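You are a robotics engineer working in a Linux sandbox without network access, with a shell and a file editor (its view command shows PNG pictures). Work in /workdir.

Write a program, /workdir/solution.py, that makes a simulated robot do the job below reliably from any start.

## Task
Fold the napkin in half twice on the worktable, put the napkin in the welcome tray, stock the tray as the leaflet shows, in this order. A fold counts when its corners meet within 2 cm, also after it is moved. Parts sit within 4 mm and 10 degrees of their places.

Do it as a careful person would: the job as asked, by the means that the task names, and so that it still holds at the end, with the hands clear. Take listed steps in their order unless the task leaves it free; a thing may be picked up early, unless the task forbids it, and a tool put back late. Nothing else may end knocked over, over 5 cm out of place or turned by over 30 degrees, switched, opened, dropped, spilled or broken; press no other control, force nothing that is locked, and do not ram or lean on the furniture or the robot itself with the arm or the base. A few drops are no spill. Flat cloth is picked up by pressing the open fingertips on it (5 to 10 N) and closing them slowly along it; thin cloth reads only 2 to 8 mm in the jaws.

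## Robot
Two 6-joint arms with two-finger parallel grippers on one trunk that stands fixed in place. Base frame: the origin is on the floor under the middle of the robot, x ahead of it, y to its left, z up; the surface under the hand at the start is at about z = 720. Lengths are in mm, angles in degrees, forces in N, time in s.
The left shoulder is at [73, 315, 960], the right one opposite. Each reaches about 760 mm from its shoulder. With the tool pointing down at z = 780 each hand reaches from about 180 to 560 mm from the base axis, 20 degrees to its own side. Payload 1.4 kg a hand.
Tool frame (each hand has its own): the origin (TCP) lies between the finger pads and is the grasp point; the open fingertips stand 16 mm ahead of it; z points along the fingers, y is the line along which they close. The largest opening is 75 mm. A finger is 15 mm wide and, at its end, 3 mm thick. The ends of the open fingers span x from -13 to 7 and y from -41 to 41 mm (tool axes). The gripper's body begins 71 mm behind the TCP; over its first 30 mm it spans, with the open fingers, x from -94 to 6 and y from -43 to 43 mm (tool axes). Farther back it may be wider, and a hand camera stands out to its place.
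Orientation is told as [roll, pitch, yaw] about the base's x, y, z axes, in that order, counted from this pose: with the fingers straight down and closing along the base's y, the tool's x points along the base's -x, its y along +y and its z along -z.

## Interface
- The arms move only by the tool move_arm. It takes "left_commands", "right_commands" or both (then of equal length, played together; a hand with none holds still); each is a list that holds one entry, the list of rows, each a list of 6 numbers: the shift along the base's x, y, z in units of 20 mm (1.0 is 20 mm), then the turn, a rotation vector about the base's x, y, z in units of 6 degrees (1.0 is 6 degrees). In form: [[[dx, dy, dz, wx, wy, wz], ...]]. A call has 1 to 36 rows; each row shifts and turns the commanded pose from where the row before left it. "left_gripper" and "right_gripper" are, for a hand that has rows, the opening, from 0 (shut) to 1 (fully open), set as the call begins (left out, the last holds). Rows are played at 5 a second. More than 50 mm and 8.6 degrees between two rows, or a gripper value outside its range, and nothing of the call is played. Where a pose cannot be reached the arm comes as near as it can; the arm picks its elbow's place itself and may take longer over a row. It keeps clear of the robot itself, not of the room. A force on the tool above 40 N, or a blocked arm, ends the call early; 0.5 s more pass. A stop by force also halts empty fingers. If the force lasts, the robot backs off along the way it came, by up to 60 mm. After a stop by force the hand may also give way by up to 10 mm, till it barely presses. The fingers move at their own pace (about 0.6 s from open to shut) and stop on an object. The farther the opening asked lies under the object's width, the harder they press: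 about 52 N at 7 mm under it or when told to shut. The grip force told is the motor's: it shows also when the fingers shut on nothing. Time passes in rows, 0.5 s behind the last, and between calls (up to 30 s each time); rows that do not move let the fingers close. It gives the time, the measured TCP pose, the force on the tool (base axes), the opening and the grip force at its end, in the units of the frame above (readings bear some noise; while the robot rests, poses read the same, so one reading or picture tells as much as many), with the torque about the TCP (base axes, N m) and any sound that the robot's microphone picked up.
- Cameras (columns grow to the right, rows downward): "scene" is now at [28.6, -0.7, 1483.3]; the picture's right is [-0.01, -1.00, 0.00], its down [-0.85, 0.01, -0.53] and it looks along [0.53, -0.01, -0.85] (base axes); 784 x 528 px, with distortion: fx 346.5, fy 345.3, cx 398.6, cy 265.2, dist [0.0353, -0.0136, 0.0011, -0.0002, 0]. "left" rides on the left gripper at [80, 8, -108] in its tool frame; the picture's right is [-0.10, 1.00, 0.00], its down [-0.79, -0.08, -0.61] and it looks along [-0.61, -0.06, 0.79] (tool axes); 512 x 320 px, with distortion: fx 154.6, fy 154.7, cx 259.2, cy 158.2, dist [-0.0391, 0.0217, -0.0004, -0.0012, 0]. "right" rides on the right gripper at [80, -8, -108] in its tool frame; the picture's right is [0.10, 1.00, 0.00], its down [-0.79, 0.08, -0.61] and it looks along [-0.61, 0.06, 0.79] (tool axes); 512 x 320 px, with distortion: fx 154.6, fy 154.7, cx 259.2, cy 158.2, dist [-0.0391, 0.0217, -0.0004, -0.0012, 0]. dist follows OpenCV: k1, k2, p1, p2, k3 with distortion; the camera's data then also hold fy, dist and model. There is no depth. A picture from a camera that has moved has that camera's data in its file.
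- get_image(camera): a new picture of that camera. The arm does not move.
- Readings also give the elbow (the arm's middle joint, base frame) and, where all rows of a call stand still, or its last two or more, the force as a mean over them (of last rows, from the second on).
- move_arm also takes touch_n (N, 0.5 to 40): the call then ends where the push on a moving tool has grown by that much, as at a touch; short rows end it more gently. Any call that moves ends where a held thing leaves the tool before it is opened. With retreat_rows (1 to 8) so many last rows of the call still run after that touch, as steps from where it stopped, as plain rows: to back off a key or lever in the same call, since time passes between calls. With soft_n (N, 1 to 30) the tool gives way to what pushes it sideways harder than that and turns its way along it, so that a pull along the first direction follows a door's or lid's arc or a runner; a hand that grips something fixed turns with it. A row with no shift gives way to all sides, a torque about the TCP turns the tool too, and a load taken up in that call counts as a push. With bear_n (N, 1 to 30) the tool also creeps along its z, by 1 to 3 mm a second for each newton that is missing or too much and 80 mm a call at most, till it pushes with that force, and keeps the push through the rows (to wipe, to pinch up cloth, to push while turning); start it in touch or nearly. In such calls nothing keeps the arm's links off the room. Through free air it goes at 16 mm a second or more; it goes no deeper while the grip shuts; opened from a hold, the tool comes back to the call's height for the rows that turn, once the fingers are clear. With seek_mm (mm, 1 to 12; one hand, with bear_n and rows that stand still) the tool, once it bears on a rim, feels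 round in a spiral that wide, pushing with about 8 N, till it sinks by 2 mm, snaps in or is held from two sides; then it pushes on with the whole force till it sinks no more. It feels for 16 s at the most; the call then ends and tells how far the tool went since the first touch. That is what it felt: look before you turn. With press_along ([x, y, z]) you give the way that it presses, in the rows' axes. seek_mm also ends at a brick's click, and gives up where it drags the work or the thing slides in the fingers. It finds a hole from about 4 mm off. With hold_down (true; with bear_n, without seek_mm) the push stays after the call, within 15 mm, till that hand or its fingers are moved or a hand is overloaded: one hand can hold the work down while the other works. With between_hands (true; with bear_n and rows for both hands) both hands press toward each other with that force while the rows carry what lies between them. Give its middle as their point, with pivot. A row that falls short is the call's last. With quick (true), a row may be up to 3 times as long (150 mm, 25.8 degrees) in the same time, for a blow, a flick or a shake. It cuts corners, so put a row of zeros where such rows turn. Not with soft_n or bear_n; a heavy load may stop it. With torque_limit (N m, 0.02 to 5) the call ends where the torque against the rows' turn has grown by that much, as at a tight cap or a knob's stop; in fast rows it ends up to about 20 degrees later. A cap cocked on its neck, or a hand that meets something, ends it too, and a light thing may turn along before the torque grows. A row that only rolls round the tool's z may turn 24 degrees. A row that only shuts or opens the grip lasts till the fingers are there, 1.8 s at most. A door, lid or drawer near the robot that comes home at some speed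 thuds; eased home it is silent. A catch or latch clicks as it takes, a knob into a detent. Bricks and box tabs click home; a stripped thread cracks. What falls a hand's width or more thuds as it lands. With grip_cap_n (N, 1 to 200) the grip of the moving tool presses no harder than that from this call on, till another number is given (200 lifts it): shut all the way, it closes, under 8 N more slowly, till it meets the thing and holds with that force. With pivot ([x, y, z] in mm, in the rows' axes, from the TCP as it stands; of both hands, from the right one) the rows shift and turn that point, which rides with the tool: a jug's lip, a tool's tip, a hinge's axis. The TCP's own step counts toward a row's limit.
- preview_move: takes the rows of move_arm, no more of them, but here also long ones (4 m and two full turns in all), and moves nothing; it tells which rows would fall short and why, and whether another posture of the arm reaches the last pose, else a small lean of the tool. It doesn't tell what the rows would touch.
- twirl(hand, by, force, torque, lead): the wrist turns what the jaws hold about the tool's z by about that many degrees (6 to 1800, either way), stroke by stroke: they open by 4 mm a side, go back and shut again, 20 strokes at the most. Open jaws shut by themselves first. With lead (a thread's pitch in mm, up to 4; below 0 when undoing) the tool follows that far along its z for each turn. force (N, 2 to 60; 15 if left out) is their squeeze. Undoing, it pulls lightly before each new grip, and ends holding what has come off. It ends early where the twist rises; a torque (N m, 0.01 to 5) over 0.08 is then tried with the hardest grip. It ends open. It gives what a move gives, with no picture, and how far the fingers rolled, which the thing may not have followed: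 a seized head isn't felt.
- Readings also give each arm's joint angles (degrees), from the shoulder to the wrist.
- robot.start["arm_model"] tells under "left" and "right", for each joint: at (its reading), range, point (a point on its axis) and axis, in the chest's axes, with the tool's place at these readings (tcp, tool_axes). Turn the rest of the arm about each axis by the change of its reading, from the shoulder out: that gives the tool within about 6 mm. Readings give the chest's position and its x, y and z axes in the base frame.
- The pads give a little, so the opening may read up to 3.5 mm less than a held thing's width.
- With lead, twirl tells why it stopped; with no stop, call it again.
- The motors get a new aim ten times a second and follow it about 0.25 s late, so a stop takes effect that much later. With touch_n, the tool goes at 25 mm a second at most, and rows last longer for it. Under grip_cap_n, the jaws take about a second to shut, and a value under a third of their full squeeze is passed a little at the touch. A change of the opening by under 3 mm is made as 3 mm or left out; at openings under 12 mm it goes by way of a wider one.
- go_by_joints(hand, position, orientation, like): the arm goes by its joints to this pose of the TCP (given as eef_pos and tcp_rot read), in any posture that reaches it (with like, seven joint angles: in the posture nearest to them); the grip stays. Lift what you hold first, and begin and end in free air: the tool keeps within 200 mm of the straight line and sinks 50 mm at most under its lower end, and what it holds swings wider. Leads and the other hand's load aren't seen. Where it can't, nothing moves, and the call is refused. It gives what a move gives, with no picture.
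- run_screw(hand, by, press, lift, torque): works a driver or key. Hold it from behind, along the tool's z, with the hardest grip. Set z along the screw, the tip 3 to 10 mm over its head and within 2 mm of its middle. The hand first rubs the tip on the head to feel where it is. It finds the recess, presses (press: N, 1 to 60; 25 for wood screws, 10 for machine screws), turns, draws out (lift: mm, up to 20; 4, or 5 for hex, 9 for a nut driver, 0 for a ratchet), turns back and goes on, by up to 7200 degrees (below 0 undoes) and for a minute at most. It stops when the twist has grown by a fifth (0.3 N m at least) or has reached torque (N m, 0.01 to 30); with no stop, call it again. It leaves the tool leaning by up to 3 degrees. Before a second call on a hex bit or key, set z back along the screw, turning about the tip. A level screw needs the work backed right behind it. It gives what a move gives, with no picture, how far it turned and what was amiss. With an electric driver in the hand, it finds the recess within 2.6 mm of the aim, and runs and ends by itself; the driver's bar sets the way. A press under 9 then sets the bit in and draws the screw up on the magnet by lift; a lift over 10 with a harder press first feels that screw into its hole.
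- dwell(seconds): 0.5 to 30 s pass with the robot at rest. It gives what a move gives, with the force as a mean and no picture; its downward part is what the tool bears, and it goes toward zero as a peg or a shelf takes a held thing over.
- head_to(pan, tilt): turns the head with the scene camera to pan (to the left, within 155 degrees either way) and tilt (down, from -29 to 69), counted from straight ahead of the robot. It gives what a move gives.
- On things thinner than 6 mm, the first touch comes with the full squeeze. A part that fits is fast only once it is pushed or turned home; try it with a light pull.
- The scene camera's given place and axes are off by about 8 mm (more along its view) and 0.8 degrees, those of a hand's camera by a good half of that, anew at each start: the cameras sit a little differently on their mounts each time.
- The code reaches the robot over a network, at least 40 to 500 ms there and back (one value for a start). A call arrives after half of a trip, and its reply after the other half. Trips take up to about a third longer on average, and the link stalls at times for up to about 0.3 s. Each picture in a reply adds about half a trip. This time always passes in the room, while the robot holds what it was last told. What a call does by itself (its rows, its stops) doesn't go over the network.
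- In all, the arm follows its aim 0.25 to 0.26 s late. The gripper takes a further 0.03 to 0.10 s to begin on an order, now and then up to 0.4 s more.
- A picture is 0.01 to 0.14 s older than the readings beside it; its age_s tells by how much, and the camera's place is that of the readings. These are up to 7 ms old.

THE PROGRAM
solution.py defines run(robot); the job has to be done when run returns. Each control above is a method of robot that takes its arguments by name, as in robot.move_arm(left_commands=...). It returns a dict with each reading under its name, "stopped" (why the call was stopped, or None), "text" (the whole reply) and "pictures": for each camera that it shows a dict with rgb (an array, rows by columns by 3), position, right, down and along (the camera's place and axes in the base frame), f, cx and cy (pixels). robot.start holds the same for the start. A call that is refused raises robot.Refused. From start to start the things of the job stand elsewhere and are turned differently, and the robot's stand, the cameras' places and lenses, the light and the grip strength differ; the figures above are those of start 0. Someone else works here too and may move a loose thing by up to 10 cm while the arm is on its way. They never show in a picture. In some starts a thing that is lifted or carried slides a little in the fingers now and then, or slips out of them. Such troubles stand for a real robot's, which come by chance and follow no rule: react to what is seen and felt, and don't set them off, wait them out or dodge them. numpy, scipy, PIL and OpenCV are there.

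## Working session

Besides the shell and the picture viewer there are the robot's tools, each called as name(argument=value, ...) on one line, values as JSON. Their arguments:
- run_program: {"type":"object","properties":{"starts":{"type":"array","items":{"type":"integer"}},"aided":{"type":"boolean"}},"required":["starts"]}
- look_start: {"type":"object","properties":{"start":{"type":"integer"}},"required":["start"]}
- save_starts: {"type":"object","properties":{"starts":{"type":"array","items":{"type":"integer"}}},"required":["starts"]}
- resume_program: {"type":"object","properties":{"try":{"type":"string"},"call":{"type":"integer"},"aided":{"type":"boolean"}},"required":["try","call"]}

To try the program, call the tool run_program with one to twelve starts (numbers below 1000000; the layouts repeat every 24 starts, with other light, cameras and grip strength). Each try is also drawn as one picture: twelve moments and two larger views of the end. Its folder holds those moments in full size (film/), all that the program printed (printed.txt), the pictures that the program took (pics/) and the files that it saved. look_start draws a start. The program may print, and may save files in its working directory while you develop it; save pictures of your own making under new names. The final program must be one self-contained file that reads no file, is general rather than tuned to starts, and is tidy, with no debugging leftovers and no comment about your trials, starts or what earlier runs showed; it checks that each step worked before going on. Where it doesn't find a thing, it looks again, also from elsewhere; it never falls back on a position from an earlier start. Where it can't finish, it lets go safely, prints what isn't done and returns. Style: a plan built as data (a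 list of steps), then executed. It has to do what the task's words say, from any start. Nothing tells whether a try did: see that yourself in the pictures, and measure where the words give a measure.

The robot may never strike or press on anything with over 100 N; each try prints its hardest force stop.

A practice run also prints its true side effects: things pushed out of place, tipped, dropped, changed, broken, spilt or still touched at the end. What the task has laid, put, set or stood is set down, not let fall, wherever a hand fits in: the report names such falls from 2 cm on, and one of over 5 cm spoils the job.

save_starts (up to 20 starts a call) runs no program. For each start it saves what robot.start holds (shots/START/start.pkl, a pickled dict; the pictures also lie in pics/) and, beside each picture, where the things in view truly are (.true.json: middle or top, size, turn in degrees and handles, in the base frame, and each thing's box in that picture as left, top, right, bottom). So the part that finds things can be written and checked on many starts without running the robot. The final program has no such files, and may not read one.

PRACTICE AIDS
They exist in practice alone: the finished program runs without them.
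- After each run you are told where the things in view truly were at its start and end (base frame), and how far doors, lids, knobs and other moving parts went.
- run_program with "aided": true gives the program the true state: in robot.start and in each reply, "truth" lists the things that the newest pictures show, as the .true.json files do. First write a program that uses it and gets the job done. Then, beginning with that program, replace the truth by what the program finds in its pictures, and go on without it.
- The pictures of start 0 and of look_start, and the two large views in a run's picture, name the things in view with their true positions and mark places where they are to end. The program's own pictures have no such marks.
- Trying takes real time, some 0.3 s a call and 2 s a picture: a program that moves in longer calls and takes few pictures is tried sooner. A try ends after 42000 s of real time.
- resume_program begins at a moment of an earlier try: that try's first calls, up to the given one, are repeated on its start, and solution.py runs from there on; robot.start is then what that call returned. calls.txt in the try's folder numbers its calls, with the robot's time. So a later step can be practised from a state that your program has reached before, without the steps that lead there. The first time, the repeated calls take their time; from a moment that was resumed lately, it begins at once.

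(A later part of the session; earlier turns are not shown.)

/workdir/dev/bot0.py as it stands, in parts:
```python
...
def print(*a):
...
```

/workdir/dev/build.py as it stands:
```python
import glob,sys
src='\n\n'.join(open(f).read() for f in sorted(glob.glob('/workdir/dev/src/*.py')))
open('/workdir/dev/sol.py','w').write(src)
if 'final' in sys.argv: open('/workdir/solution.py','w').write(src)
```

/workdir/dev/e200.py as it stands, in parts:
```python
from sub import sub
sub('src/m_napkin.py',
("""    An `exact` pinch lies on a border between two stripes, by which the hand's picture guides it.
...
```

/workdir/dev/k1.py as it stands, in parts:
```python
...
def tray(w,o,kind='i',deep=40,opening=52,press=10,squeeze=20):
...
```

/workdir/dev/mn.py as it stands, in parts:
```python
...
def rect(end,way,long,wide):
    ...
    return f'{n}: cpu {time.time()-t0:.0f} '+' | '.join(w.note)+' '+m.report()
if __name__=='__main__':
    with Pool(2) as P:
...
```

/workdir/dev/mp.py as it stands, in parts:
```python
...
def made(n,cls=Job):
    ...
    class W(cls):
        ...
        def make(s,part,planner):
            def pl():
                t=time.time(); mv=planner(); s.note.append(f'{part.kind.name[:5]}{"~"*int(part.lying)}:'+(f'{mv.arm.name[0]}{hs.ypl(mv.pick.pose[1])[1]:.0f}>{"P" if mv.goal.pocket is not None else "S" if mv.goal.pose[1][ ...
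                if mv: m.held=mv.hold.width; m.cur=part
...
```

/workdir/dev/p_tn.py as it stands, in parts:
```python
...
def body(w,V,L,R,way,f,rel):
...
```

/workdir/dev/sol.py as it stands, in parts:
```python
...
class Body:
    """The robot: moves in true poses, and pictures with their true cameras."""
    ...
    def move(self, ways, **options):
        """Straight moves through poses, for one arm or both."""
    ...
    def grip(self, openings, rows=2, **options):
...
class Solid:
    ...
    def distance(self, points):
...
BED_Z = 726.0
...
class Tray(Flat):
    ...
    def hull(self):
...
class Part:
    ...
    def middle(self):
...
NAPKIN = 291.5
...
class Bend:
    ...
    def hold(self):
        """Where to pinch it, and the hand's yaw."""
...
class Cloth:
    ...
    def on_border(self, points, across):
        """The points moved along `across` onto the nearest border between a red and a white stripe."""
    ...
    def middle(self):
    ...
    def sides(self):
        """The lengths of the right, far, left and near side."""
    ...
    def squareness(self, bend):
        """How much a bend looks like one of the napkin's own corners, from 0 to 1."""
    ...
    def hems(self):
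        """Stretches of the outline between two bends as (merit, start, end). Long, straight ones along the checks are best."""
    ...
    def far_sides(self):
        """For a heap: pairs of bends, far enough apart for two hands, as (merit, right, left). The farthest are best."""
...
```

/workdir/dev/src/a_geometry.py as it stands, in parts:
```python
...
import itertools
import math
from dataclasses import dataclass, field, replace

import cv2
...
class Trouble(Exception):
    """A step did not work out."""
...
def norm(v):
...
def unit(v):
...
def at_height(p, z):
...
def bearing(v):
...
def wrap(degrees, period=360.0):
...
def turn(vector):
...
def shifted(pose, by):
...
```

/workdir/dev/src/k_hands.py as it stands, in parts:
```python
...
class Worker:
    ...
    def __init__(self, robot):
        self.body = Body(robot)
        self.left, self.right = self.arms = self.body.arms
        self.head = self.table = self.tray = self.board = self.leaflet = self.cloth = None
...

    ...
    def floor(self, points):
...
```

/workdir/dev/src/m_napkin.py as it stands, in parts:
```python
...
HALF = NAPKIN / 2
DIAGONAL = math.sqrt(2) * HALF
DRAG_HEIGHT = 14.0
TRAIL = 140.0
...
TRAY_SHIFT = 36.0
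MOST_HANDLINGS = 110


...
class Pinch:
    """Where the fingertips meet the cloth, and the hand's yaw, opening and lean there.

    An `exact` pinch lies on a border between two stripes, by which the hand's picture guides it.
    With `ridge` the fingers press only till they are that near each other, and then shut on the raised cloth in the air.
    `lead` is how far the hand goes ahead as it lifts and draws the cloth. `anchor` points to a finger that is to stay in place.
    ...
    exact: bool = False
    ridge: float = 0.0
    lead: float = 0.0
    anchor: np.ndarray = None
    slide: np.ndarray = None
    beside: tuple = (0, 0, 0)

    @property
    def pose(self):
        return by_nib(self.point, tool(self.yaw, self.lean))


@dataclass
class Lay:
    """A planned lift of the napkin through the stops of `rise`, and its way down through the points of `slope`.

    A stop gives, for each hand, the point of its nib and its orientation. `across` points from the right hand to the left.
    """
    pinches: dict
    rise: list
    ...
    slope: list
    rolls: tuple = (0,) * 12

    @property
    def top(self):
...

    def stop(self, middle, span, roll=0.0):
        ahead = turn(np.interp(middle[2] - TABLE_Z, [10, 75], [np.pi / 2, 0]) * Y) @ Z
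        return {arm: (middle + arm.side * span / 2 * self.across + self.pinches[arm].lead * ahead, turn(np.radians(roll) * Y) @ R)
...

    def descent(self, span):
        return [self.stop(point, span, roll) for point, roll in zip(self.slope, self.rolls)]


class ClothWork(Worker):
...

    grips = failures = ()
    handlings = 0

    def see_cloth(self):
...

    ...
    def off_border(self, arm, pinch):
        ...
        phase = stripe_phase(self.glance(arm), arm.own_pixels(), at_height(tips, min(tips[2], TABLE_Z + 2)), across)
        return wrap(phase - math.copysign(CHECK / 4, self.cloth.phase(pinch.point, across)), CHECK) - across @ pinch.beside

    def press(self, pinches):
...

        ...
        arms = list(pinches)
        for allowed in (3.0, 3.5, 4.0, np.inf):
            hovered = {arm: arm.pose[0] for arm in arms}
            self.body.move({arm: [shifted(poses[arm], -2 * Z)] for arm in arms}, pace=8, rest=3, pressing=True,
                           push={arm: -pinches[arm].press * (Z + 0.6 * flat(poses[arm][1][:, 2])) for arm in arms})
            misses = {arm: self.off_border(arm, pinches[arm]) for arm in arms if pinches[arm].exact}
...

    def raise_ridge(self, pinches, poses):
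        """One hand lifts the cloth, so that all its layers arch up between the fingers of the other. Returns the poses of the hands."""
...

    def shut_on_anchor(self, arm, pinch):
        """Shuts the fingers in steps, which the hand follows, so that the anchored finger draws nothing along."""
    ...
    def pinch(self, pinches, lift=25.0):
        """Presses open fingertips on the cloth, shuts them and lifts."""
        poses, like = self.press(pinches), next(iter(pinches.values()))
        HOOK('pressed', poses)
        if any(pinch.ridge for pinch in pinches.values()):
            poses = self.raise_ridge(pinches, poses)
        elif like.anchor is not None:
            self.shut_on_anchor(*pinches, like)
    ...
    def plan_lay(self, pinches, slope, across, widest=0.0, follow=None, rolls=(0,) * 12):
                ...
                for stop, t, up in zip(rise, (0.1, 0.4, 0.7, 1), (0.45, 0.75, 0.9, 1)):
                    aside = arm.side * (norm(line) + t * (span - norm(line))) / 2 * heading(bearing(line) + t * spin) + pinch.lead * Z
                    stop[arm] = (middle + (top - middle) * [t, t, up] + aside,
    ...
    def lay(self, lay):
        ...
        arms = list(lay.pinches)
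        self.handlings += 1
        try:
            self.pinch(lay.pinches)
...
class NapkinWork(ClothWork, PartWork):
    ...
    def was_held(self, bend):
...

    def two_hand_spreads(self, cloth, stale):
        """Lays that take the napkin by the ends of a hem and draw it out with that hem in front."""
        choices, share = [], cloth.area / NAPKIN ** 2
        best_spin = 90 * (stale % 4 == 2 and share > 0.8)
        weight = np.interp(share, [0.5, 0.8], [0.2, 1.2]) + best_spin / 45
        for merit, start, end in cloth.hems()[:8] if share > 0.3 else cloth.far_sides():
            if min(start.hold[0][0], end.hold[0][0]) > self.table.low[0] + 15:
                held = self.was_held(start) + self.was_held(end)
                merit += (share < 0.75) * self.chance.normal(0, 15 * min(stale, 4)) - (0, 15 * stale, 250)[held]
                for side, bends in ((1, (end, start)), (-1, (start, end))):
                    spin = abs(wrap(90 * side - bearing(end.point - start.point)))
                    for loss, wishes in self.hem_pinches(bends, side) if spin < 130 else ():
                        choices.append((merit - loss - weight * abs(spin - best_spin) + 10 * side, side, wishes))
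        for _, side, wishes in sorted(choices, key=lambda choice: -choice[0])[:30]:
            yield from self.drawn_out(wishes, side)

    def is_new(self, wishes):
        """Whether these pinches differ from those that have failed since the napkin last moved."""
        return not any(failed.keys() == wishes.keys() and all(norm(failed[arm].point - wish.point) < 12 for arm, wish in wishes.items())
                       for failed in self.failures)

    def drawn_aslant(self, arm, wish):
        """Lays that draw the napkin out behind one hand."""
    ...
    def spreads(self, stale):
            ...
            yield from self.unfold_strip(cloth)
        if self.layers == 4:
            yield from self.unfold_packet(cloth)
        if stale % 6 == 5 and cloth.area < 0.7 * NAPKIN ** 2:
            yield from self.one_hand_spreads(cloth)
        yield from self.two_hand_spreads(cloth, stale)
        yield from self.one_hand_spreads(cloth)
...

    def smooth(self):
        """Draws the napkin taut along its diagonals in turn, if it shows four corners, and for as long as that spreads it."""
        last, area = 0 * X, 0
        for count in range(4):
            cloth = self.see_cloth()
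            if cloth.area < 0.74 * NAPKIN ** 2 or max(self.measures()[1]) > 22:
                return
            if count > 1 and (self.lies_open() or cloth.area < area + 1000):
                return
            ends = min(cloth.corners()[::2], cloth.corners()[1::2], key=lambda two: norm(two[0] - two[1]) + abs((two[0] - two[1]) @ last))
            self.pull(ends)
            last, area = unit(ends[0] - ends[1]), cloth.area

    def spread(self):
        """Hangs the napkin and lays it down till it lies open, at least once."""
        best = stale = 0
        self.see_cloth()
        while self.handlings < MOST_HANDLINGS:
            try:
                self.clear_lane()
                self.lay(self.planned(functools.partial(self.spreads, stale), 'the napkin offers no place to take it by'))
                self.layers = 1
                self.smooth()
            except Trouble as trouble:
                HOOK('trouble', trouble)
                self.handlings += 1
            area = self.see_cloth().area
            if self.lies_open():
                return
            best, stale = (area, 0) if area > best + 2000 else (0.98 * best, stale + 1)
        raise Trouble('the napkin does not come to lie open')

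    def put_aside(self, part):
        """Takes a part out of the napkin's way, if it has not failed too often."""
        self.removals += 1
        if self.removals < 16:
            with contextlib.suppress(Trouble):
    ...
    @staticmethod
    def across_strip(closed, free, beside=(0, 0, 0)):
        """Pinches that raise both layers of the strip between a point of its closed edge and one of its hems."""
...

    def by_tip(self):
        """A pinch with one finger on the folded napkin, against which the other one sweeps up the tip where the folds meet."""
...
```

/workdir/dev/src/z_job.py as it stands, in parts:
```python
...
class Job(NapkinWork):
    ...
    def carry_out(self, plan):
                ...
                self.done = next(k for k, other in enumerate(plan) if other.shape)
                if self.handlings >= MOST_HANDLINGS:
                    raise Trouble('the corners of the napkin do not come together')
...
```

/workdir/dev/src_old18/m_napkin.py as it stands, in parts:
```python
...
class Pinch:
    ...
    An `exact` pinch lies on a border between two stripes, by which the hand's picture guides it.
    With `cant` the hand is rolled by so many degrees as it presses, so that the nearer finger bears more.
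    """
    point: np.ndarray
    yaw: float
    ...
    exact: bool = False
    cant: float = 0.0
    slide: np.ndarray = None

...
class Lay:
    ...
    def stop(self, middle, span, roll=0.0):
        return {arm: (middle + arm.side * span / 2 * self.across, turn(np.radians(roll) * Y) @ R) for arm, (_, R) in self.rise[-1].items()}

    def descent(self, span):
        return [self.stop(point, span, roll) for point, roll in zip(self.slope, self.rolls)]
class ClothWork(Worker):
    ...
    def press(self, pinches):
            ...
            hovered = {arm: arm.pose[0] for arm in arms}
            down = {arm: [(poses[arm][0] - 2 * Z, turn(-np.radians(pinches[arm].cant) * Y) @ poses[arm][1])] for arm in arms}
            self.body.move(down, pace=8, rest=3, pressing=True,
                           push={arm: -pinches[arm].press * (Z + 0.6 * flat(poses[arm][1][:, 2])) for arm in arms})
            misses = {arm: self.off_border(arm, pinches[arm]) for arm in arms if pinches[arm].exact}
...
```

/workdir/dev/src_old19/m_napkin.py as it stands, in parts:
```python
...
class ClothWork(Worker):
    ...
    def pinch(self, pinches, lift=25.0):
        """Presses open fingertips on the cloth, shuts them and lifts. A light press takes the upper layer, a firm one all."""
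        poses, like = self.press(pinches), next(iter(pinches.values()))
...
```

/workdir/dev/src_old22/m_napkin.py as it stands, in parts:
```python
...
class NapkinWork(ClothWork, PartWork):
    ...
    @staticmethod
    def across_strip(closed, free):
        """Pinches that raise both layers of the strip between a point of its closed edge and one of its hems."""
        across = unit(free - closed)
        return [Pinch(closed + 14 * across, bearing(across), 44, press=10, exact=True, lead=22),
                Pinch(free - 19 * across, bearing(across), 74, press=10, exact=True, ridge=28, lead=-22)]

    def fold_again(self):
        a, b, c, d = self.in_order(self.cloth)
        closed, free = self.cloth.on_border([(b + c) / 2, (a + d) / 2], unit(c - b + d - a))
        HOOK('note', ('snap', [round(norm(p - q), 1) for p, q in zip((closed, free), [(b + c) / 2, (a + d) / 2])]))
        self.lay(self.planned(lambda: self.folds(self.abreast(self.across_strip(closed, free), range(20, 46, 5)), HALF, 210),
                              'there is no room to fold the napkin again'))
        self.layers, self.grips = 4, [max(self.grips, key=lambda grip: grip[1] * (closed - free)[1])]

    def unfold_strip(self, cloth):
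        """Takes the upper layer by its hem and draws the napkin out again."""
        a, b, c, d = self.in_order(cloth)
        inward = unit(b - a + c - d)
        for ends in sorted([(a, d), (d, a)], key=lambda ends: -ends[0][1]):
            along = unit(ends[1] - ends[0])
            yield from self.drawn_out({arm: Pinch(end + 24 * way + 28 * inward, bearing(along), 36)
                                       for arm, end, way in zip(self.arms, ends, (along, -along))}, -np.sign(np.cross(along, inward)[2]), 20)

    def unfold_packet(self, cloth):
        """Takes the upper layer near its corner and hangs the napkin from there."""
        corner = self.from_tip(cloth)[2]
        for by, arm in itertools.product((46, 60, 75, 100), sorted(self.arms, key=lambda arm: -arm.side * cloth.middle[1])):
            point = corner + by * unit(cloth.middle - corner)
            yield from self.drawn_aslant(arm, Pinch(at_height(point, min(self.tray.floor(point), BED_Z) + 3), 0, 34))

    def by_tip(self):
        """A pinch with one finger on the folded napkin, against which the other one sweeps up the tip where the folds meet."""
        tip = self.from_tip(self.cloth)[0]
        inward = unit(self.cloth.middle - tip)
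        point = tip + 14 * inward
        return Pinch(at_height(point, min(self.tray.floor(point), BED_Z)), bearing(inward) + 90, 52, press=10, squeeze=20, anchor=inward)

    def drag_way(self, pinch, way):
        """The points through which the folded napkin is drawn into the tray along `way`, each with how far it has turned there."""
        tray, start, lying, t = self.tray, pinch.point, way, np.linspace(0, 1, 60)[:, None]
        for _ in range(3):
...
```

```bash
cd /workdir/dev; python - <<'E'
from sub import sub
import re
s=open('src/m_napkin.py').read()
def cut(a,b,new=''):
    global s
    i=s.index(a); j=s.index(b,i); s=s[:i]+new+s[j:]
cut("    def raise_ridge","    def shut_on_anchor")
cut("    With `ridge` the","    \"\"\"\n    point","    With `cant` the hand is rolled by so many degrees as it presses, so that the nearer finger bears more.\n    `anchor` points to a finger that is to stay in place as they shut. `slide` is a way that they are to go while they press.\n")
cut("        ahead = turn(np.interp","    def descent","        return {arm: (middle + arm.side * span / 2 * self.across, turn(np.radians(roll) * Y) @ R) for arm, (_, R) in self.rise[-1].items()}\n\n")
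cut("    def across_strip(","    def by_tip",'''    def across_strip(closed, free):
        """Pinches that raise both layers of the strip between a point of its closed edge and one of its hems."""
        across = unit(free - closed)
        return [Pinch(closed + 14 * across, bearing(across), 44, press=10, exact=True),
                Pinch(free - 16 * across, bearing(across), 72, press=20, exact=True, cant=2.2)]

    def fold_again(self):
        a, b, c, d = self.in_order(self.cloth)
        closed, free = self.cloth.on_border([(b + c) / 2, (a + d) / 2], unit(c - b + d - a))
        HOOK('note', ('snap', [round((q - p)[0]) for p, q in zip((closed, free), [(b + c) / 2, (a + d) / 2])]))
        self.lay(self.planned(lambda: self.folds(self.abreast(self.across_strip(closed, free), range(20, 46, 5)), HALF, 210),
                              'there is no room to fold the napkin again'))
        self.layers, self.grips = 4, [max(self.grips, key=lambda grip: grip[1] * (closed - free)[1])]

    def unfold_strip(self, cloth):
        """Takes the upper layer by its hem and draws the napkin out again."""
        a, b, c, d = self.in_order(cloth)
        inward = unit(b - a + c - d)
        for side, ends in ((1, (a, d)), (-1, (d, a))):
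            along = unit(ends[1] - ends[0])
            yield from self.drawn_out({arm: Pinch(end + 24 * way + 28 * inward, bearing(along), 36)
                                       for arm, end, way in zip(self.arms, ends, (along, -along))}, side, 20 if abs(along[1]) > 0.7 else 80)

    def unfold_packet(self, cloth):
        """Takes the upper layer of the folded napkin by its near hem and draws the strip out again."""
        corners = self.from_tip(cloth)
        stack, closed = corners[2], min(corners[1::2], key=lambda corner: corner[0])
        along, inward = unit(closed - stack), unit(corners[0] - closed)
        wishes = [Pinch(stack + 24 * along + 42 * inward, bearing(along), 36), Pinch(closed - 13 * along + 38 * inward, bearing(along), 40)]
        pinches = self.abreast(wishes, range(20, 46, 5))
        for x in (30, 55) if pinches else ():
            slope = self.long_slope(self.lane + (x - HALF) * X, -X, NAPKIN - 30)
            lay = self.plan_lay(pinches, slope, Y, norm(wishes[0].point - wishes[1].point) + 10, 1.0)
            yield lay and replace(lay, closed=np.sign(along[1]) * Y)

    def lift_corner(self, cloth):
        """Takes the upper layer near a corner and hangs the napkin from there."""
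        corner = self.from_tip(cloth)[2]
        for by, arm in itertools.product((52, 64, 80, 100), sorted(self.arms, key=lambda arm: -arm.side * cloth.middle[1])):
            point = corner + by * unit(cloth.middle - corner)
            yield from self.drawn_aslant(arm, Pinch(at_height(point, min(self.tray.floor(point), BED_Z) + 3), 0, 34))

''')
cut("    def two_hand_spreads","    def is_new",'''    def two_hand_spreads(self, cloth, stale):
        """Lays that take the napkin by the ends of a hem and draw it out with that hem in front.

        Where a fold stays in a napkin that is nearly open, it is taken by the worse of its sides and turned,
        so that this side is next drawn over the table's edge.
        """
        choices, share = [], cloth.area / NAPKIN ** 2
        turning = share > 0.74 and (stale % 3 == 2 or stale % 3 == 1 and max(cloth.sides()[1::2]) < NAPKIN - 20)
        weight = np.interp(share, [0.5, 0.8], [0.2, 1.2]) + 2 * turning
        for merit, start, end in cloth.hems()[:8] if share > 0.3 else cloth.far_sides():
            if min(start.hold[0][0], end.hold[0][0]) > self.table.low[0] + 15:
                held = self.was_held(start) + self.was_held(end)
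                merit += (share < 0.75) * self.chance.normal(0, 15 * min(stale, 4)) - (0, 15 * min(stale, 4) * (not turning), 250)[held]
                merit -= 110 * turning * (cloth.squareness(start) + cloth.squareness(end))
                for side, bends in ((1, (end, start)), (-1, (start, end))):
                    spin = abs(wrap(90 * side - bearing(end.point - start.point)))
                    for loss, wishes in self.hem_pinches(bends, side) if spin < 130 else ():
                        choices.append((merit - loss - weight * abs(spin - 90 * turning) + 10 * side, side, wishes))
        for _, side, wishes in sorted(choices, key=lambda choice: -choice[0])[:30]:
            yield from self.drawn_out(wishes, side)

''')
cut("    def smooth(","    def put_aside",'''    def smooth(self):
        """Draws a napkin that lies nearly open taut along its diagonals in turn, for as long as that spreads it."""
        last = 0 * X
        for count, least in enumerate((0.85, 0.885, 0.93)):
            cloth = self.cloth
            if cloth.area < least * NAPKIN ** 2 or max(self.measures()[1]) > 22 or count > 1 and self.lies_open():
                return
            ends = min(cloth.corners()[::2], cloth.corners()[1::2], key=lambda two: norm(two[0] - two[1]) + abs((two[0] - two[1]) @ last))
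            last = unit(ends[0] - ends[1])
            self.pull(ends)
            self.see_cloth()

    def spread(self):
        """Hangs the napkin and lays it down till it lies open, at least once."""
        best = stale = 0
        self.see_cloth()
        while self.haste < 1:
            try:
                self.clear_lane()
                lay = self.planned(functools.partial(self.spreads, stale), 'the napkin offers no place to take it by')
                self.lay(lay)
                self.layers = 1
                cloth = self.see_cloth()
                if lay.closed is not None and cloth.area > 0.36 * NAPKIN ** 2:
                    self.layers, self.grips = 2, [cloth.middle + HALF / 2 * lay.closed]
                self.smooth()
            except Trouble as trouble:
                HOOK('trouble', trouble)
                self.see_cloth()
            if self.lies_open():
                return
            area = min(self.cloth.area, 0.8 * NAPKIN ** 2)
            best, stale = (area, 0) if area > best + 4000 else (max(0.98 * best, area), stale + 1)
        raise Trouble('the napkin does not come to lie open')

''')
s=re.sub(r" *self.handlings \+= 1\n","",s)
open('src/m_napkin.py','w').write(s)
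sub('src/m_napkin.py',
("DIAGONAL = math.sqrt(2) * HALF\n",""),("MOST_HANDLINGS = 110\n","PATIENCE_S = 16500.0\n"),("    handlings = 0\n",""),
("    ridge: float = 0.0\n    lead: float = 0.0\n","    cant: float = 0.0\n"),("    beside: tuple = (0, 0, 0)\n",""),(" - across @ pinch.beside",""),
(" + pinch.lead * Z",""),
("points from the right hand to the left.\n","points from the right hand to the left.\n    If the napkin comes down folded in half, `closed` points to its closed edge.\n"),
("    rolls: tuple = (0,) * 12\n","    rolls: tuple = (0,) * 12\n    closed: np.ndarray = None\n"),
("(3.0, 3.5, 4.0, np.inf)","(1.8, 2.2, 2.8, np.inf)"),
("            self.body.move({arm: [shifted(poses[arm], -2 * Z)] for arm in arms}, pace=8, rest=3, pressing=True,\n",
 "            down = {arm: [(poses[arm][0] - 2 * Z, turn(-np.radians(pinches[arm].cant) * Y) @ poses[arm][1])] for arm in arms}\n            self.body.move(down, pace=8, rest=3, pressing=True,\n"),
("shuts them and lifts.\"","shuts them and lifts. A light press takes the upper layer, a firm one all.\""),
("        if any(pinch.ridge for pinch in pinches.values()):\n            poses = self.raise_ridge(pinches, poses)\n        elif","        if"),
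('''    @property
    def leeway(self):
        """How much more the napkin's shape may be off once it has been handled very often."""
        return max(self.handlings - 20, 0) / 10
''','''    @property
    def haste(self):
        """The share of the time for the napkin that has been spent."""
        return (time.time() - self.begun) / PATIENCE_S

    @property
    def leeway(self):
        """How much more the napkin's shape may be off as the time for beginning anew runs out."""
        return np.interp(self.haste, [0.3, 0.8, 1.0], [0, 2, 6])
'''),
("""        if self.layers == 4:
            yield from self.unfold_packet(cloth)
""","""        if self.layers == 4:
            if self.tray.hull.distance(cloth.middle) > 60:
                yield from self.unfold_packet(cloth)
            yield from self.lift_corner(cloth)
"""),
("        yield from self.one_hand_spreads(cloth)\n        yield from self.unfold_packet(cloth)","        yield from self.one_hand_spreads(cloth)\n        yield from self.lift_corner(cloth)"),
("        pinches = self.abreast(wishes, range(20, 46, 5))\n        for x in (30, 55) if pinches else ():","        pinches = self.abreast(wishes, range(20, 46, 5))\n        for x in (30, 55) if pinches and self.is_new(pinches) else ():"))
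sub('src/z_job.py',("                self.handlings += 1\n",""),("self.handlings >= MOST_HANDLINGS","self.haste >= 1"))
sub('src/a_geometry.py',("import math\n","import math\nimport time\n"))
sub('src/k_hands.py',("        self.body = Body(robot)\n","        self.body, self.begun = Body(robot), time.time()\n"))
E
python build.py; cat > mu.py <<'E'
"""feasibility of unfolding and turning on the mock"""
from mn import *
def two(n):
    w,m=made(n); sol.HOOK=lambda *a:None; w.shift_tray(); w.see_cloth(); w.clear_lane(); near=w.table.low[0]; out=[f'{n} near {near:.0f}']
    def plan(name,stale=0):
        t=time.time()
        try: L=next(filter(None,w.spreads(stale)),None)
        except Exception: return out.append(traceback.format_exc()[-300:])
        out.append(f"{name}:"+(' '.join(str((p.point-w.cloth.middle)[:2].round().astype(int).tolist()).replace(' ','')+f'o{p.opening:.0f}' for p in L.pinches.values())+(' away' if L.slope[-1][0]>L.slope[0][0] else ' tow') if L else 'NONE')+f' {time.time()-t:.0f}s')
    y=w.tracks(HALF,210)[0]; w.cloth=rect(np.array([near+215,y,720]),X,148,148); w.layers=4; w.grips=[np.array([near+210,y-58,725])]; plan('P')
    w.cloth=rect(w.lane-140*X,-X,285,146); w.layers=2; w.grips=[w.cloth.middle-70*Y]; plan('S')
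    w.cloth=rect(w.lane+140*X,X,280,280); w.layers=1; w.grips=[w.lane+[135,s*135,0] for s in(1,-1)]; plan('T',2)
    return ' | '.join(out)
if __name__=='__main__':
    with Pool(2) as P:
        for r in P.imap(two,[int(a) for a in sys.argv[1:]] or sorted(H)): print(r[:400],flush=True)
E
time python mu.py 0 1 2 4 7 9 11 12 14 16 19 21
```

```text
0 near 271 | P:[-32,50]o36 [-36,-61]o40 tow 0s | S:[-119,45]o36 [118,45]o36 away 0s | T:[127,-127]o50 [-127,-127]o50 away 0s
1 near 265 | P:[-37,37]o34 away 0s | S:[-119,45]o36 [118,45]o36 away 0s | T:[-127,127]o50 [127,127]o50 away 0s
2 near 310 | P:[-37,37]o34 away 0s | S:[118,45]o36 [-119,45]o36 tow 0s | T:[127,-127]o50 [-127,-127]o50 away 0s
4 near 324 | P:[-32,50]o36 [-36,-61]o40 tow 0s | S:[-119,45]o36 [118,45]o36 away 0s | T:[-127,-127]o50 [127,-127]o50 tow 0s
7 near 323 | P:[-32,50]o36 [-36,-61]o40 tow 0s | S:[-119,45]o36 [118,45]o36 away 0s | T:[-127,127]o50 [127,127]o50 away 0s
9 near 316 | P:[-32,50]o36 [-36,-61]o40 tow 0s | S:[-119,45]o36 [118,45]o36 away 0s | T:[-127,-127]o50 [127,-127]o50 tow 0s
11 near 260 | P:[-32,50]o36 [-36,-61]o40 tow 0s | S:[-119,45]o36 [118,45]o36 away 0s | T:[-127,127]o50 [127,127]o50 away 0s
12 near 316 | P:[-37,37]o34 away 0s | S:[118,45]o36 [-119,45]o36 tow 0s | T:[127,-127]o50 [-127,-127]o50 away 0s
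14 near 215 | P:[-32,50]o36 [-36,-61]o40 tow 0s | S:[-119,45]o36 [118,45]o36 away 0s | T:[-127,127]o50 [127,127]o50 away 0s
16 near 215 | P:[-32,50]o36 [-36,-61]o40 tow 0s | S:[-119,45]o36 [118,45]o36 away 0s | T:[127,-127]o50 [-127,-127]o50 away 0smultiprocessing.pool.RemoteTraceback: 
"""
Traceback (most recent call last):
  File "/workdir/dev/mu.py", line 4, in two
    w,m=made(n); sol.HOOK=lambda *a:None; w.shift_tray(); w.see_cloth(); w.clear_lane(); near=w.table.low[0]; out=[f'{n} near {near:.0f}']
        ~~~~^^^
  File "/workdir/dev/mp.py", line 10, in made
    hs.log=lambda *a:None; m=Mock(n); h=H[n]
                                        ~^^^
KeyError: 19
"""

The above exception was the direct cause of the following exception:

Traceback (most recent call last):
  File "/workdir/dev/mu.py", line 16, in <module>
    for r in P.imap(two,[int(a) for a in sys.argv[1:]] or sorted(H)): print(r[:400],flush=True)
             ~~~~~~^^^^^^^^^^^^^^^^^^^^^^^^^^^^^^^^^^^^^^^^^^^^^^^^^
KeyError: 19

real	0m39.300s
user	1m15.916s
sys	0m1.560s
```

```bash
cd /workdir/dev; wc -l src/*.py hl.py p_lab14.py p_lab18.py ml.py mu.py mn.py; cat hl.py
```

```text
   238 src/a_geometry.py
   163 src/b_table.py
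   373 src/c_arms.py
    61 src/d_room.py
   292 src/e_models.py
   303 src/f_things.py
   173 src/g_cloth.py
   209 src/k_hands.py
   560 src/l_parts.py
   796 src/m_napkin.py
    85 src/z_job.py
    85 hl.py
    42 p_lab14.py
    77 p_lab18.py
    15 ml.py
    16 mu.py
    36 mn.py
  3524 total
"""logging for the real flow: truth is used for the logs alone"""
from hs import *
import hs
KN={'schnapps flask':FLASK,'cranberry jam jar':CRANBERRY,'apricot jam jar':APRICOT,'little honey jar':HONEY,'pewter cup':CUP,'souvenir cow bell':BELL,'wooden heart':HEART}
OFF=np.zeros(3)
def tpart(kind,near):
    T=[t for t in STATE['truth'] or [] if KN.get(t['name']) is kind and 'centre' in t]
    return min(T,key=lambda t:norm(t['centre']+OFF-near)) if T else None
def perr(p):
    t=tpart(p.kind,p.middle)
    if not t: return '?'
    return f"{p.middle-t['centre']-OFF} tilt {np.degrees(np.arccos(clamp(p.pose[1][2,2]))):.0f}/{t['tilt']}"
def toff(kind,pocket,near):
    t=tpart(kind,near); y=truth('welcome tray')
    if not(t and y): return '?'
    T=Tray(np.array(y['centre'],float),y['yaw']); s=Tray.seat(T.rack,pocket)[0]
    return f"{np.array(t['centre'])-s-kind.height/2*Z} tilt {t['tilt']}"+(f" yaw {wrap(t['yaw']-y['yaw'],180):.0f}" if kind.slab else '')
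def part_hooks(w,other=None):
    def hook(tag,*a):
        if tag=='sight':
            p,s,v=a; log('SIGHT',p.kind.name,'err',perr(s),'moved',s.middle-p.middle,f'score {s.score:.0f} fit {s.fit:.2f}'); STATE['pics'][-1].update(parts=[s],what='sight')
        elif tag=='atpick':
            arm,pick,mv=a; STATE['mv']=mv; log('PICK',arm.name,mv.hold.kind.name,'ypl',ypl(pick.pose[1]),'w',mv.hold.width,'pad',mv.hold.pad[2],'open',pick.opening,f'cost {mv.cost:.1f}','err',arm.pose[0]-pick.pose[0],'goal',mv.goal.pocket,mv.goal.pose[0])
        elif tag=='inhand':
            h,foot,fit,v,pose,hand=a; p=replace(h,foot=foot).part_at(pose)
            log('  inhand',f'fit {fit:.2f}','shift',foot[0]-h.foot[0],'turn',np.degrees(turn_of(foot[1]@h.foot[1].T)),'err',perr(p))
            if STATE['pics'][-1]['view'] is not v: keep(v,'glance',pose=pose)
            STATE['pics'][-1].update(parts=[p],what='inhand',hold=h,hand=hand,tool=pose)
        elif tag=='level': log('  level',a[0])
        elif tag=='rack':
            r,fit,v,b=a; log('  rack',f'fit {fit:.2f}',r[0]-w.tray.rack[0],np.degrees(turn_of(r[1]@w.tray.axes.T))); STATE['pics'][-1]['view'] is v and STATE['pics'][-1].update(rack=r,seated=dict(w.seated))
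        elif tag=='off': mv=STATE['mv']; log('  OFF',a[0],'true',toff(mv.hold.kind,mv.goal.pocket,a[1].pose[0]))
        elif tag in('down','over','rim') and len(a)>1:
            f=unit(flat(-a[1][1]@a[0].camera.p)); d=a[0].pose[0]-a[1][0]; log('  '+tag.upper(),np.array([d@f,d@np.cross(Z,f),d[2]]),'F',a[0].force)
        elif tag=='set': log('  SET',a[0].hold.part_at(a[0].pose).pose[0]-a[1][0],'F',a[0].force)
        elif tag=='kept': log('  KEPT',round(angle_between(a[0].foot[1],a[1].foot[1])),a[1].foot[0]-a[0].foot[0])
        elif tag=='inpocket':
            s,seat,v,pocket=a; keep(v,'glance',what='seated',parts=[s],seat=seat,pocket=pocket,hand=w.right.own_pixels(),seated=dict(w.seated)); R=seat[1].T@s.pose[1]
            log('INPOCKET',s.kind.name,sits_in(s,seat),s.pose[0]-seat[0],f'tilt {np.degrees(np.arccos(clamp(R[2,2]))):.0f} yaw {wrap(bearing(R[:,0]),180):.0f} fit {s.fit:.2f} score {s.score:.0f} true',toff(s.kind,pocket,s.middle))
        elif tag=='seated': log('SEATED',a[0].name); dump()
        elif tag=='final': p,k=a; log('FINAL',p.kind.name,f'{p.fit:.2f} {p.score:.0f}',toff(p.kind,k,p.middle))
        elif tag=='trouble': log('TROUBLE',a[0],[l.split('in ')[-1] for l in traceback.format_exc().split('\n') if 'File' in l][-4:]); dump()
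        elif other: other(tag,*a)
    sol.HOOK=hook
_obs=Worker.observe
def obs(s):
    t0=time.process_time(); _obs(s); T=[t for t in STATE['truth'] or [] if t['name']=='worktable']
    if T: OFF[:2]=(s.table.low+s.table.high)/2-T[0]['top'][:2]
    y=truth('welcome tray'); STATE['pics'][-1].update(parts=list(map(replace,s.loose)),cloth=s.cloth,tray=s.tray)
    bad=[f'{p.kind.name[:5]} {p.score:.0f} {perr(p)}' for p in s.loose if p.score<SURE or not tpart(p.kind,p.middle) or norm(p.middle-tpart(p.kind,p.middle)['centre']-OFF)>8] if y else [f'{p.kind.name[:5]} {p.score:.0f} {p.middle}' for p in s.loose if p.score<SURE]
    log(f'OBSERVE cpu {time.process_time()-t0:.1f}',*([ 'tray',(s.tray.centre-y['centre']-OFF)[:2],round(wrap(s.tray.yaw-y['yaw']),1),y['centre'][:2],y['yaw']] if y else []),*bad)
Worker.observe=obs
hs.nap=lambda *a:None
def store(w,name):
    r=w.body.robot; w.body.robot=w.body.last=None; pickle.dump((w.__dict__,OFF),open(name+'.pkl','wb')); w.body.robot=r; log('SAVED',name,'after call',STATE['n'])
def restored(cls,robot,path):
    w=cls.__new__(cls); w.__dict__,OFF[:]=pickle.load(open(path,'rb')); w.body.robot=robot; return w
Kind.__reduce__=lambda k:(kind_named,(k.name,))
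def kind_named(n): return [k for k in KN.values() if k.name==n][0]

def nap_state():
    t=truth('napkin')
    if not t or 'own_corners' not in t: return '?'
    oc=OC(); xy=max(norm((a-b)[:2]) for a in oc for b in oc)
    return f"gaps {gaps()} xy {xy:.0f} z {(oc[:,2]-720).round().astype(int).tolist()}"
def nap_hooks(w):
    def hook(tag,*a):
        if tag=='plan':
            STATE['P']=a[0]; [p for p in STATE['pics'] if p['tag']=='scene'][-1].update(pinches=list(a[0].values())); log('PLAN',w.handlings,[(x.name[0],p.point.round(),round(p.yaw),p.lean) for x,p in a[0].items()])
        elif tag=='note': log('NOTE',a[0])
        elif tag=='stripes': STATE['stripes']=a
        elif tag=='miss':
            when,arm,pinch,miss=a; amp,patch,v=STATE['stripes']; keep(v,'stripes',what=when,patch=patch,miss=miss,pose=arm.pose,pinch=pinch,opening=arm.opening); d=nib_of(arm.pose)-pinch.point
            log(f'  MISS {when} {arm.name} op {pinch.opening} {miss:.1f} amp {amp:.2f} believed {d@heading(pinch.yaw+90):.1f} along {d@heading(pinch.yaw):.1f} z {d[2]:.1f} roll {np.degrees(arm.pose[1][2,1]):.1f}')
        elif tag in('shut','lifted') and any(p.exact for p in STATE.get('P',{}).values()): log('  ',tag,*[f'{x.name[0]} open {x.opening}' for x in STATE['P']])
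        elif tag=='did':
            STATE['pics'][-1].update(what=a[0].work.__name__,ok=a[1]); log('DID',a[0].work.__name__,a[1],nap_state()); dump()
    return hook
_see=ClothWork.see_cloth
def see_cloth(s):
    c=_see(s); STATE['pics'][-1].update(grips=list(s.grips),layers=s.layers,seen=True)
    try: m=s.measures(*[NapkinWork.from_tip]*(s.layers==4)); log('CLOTH',f'area {c.area/NAPKIN**2:.2f} sides',m[0].round(),'blunt',m[1].round(),nap_state())
    except Exception as e: log('CLOTH',e)
    return c
ClothWork.see_cloth=see_cloth
```

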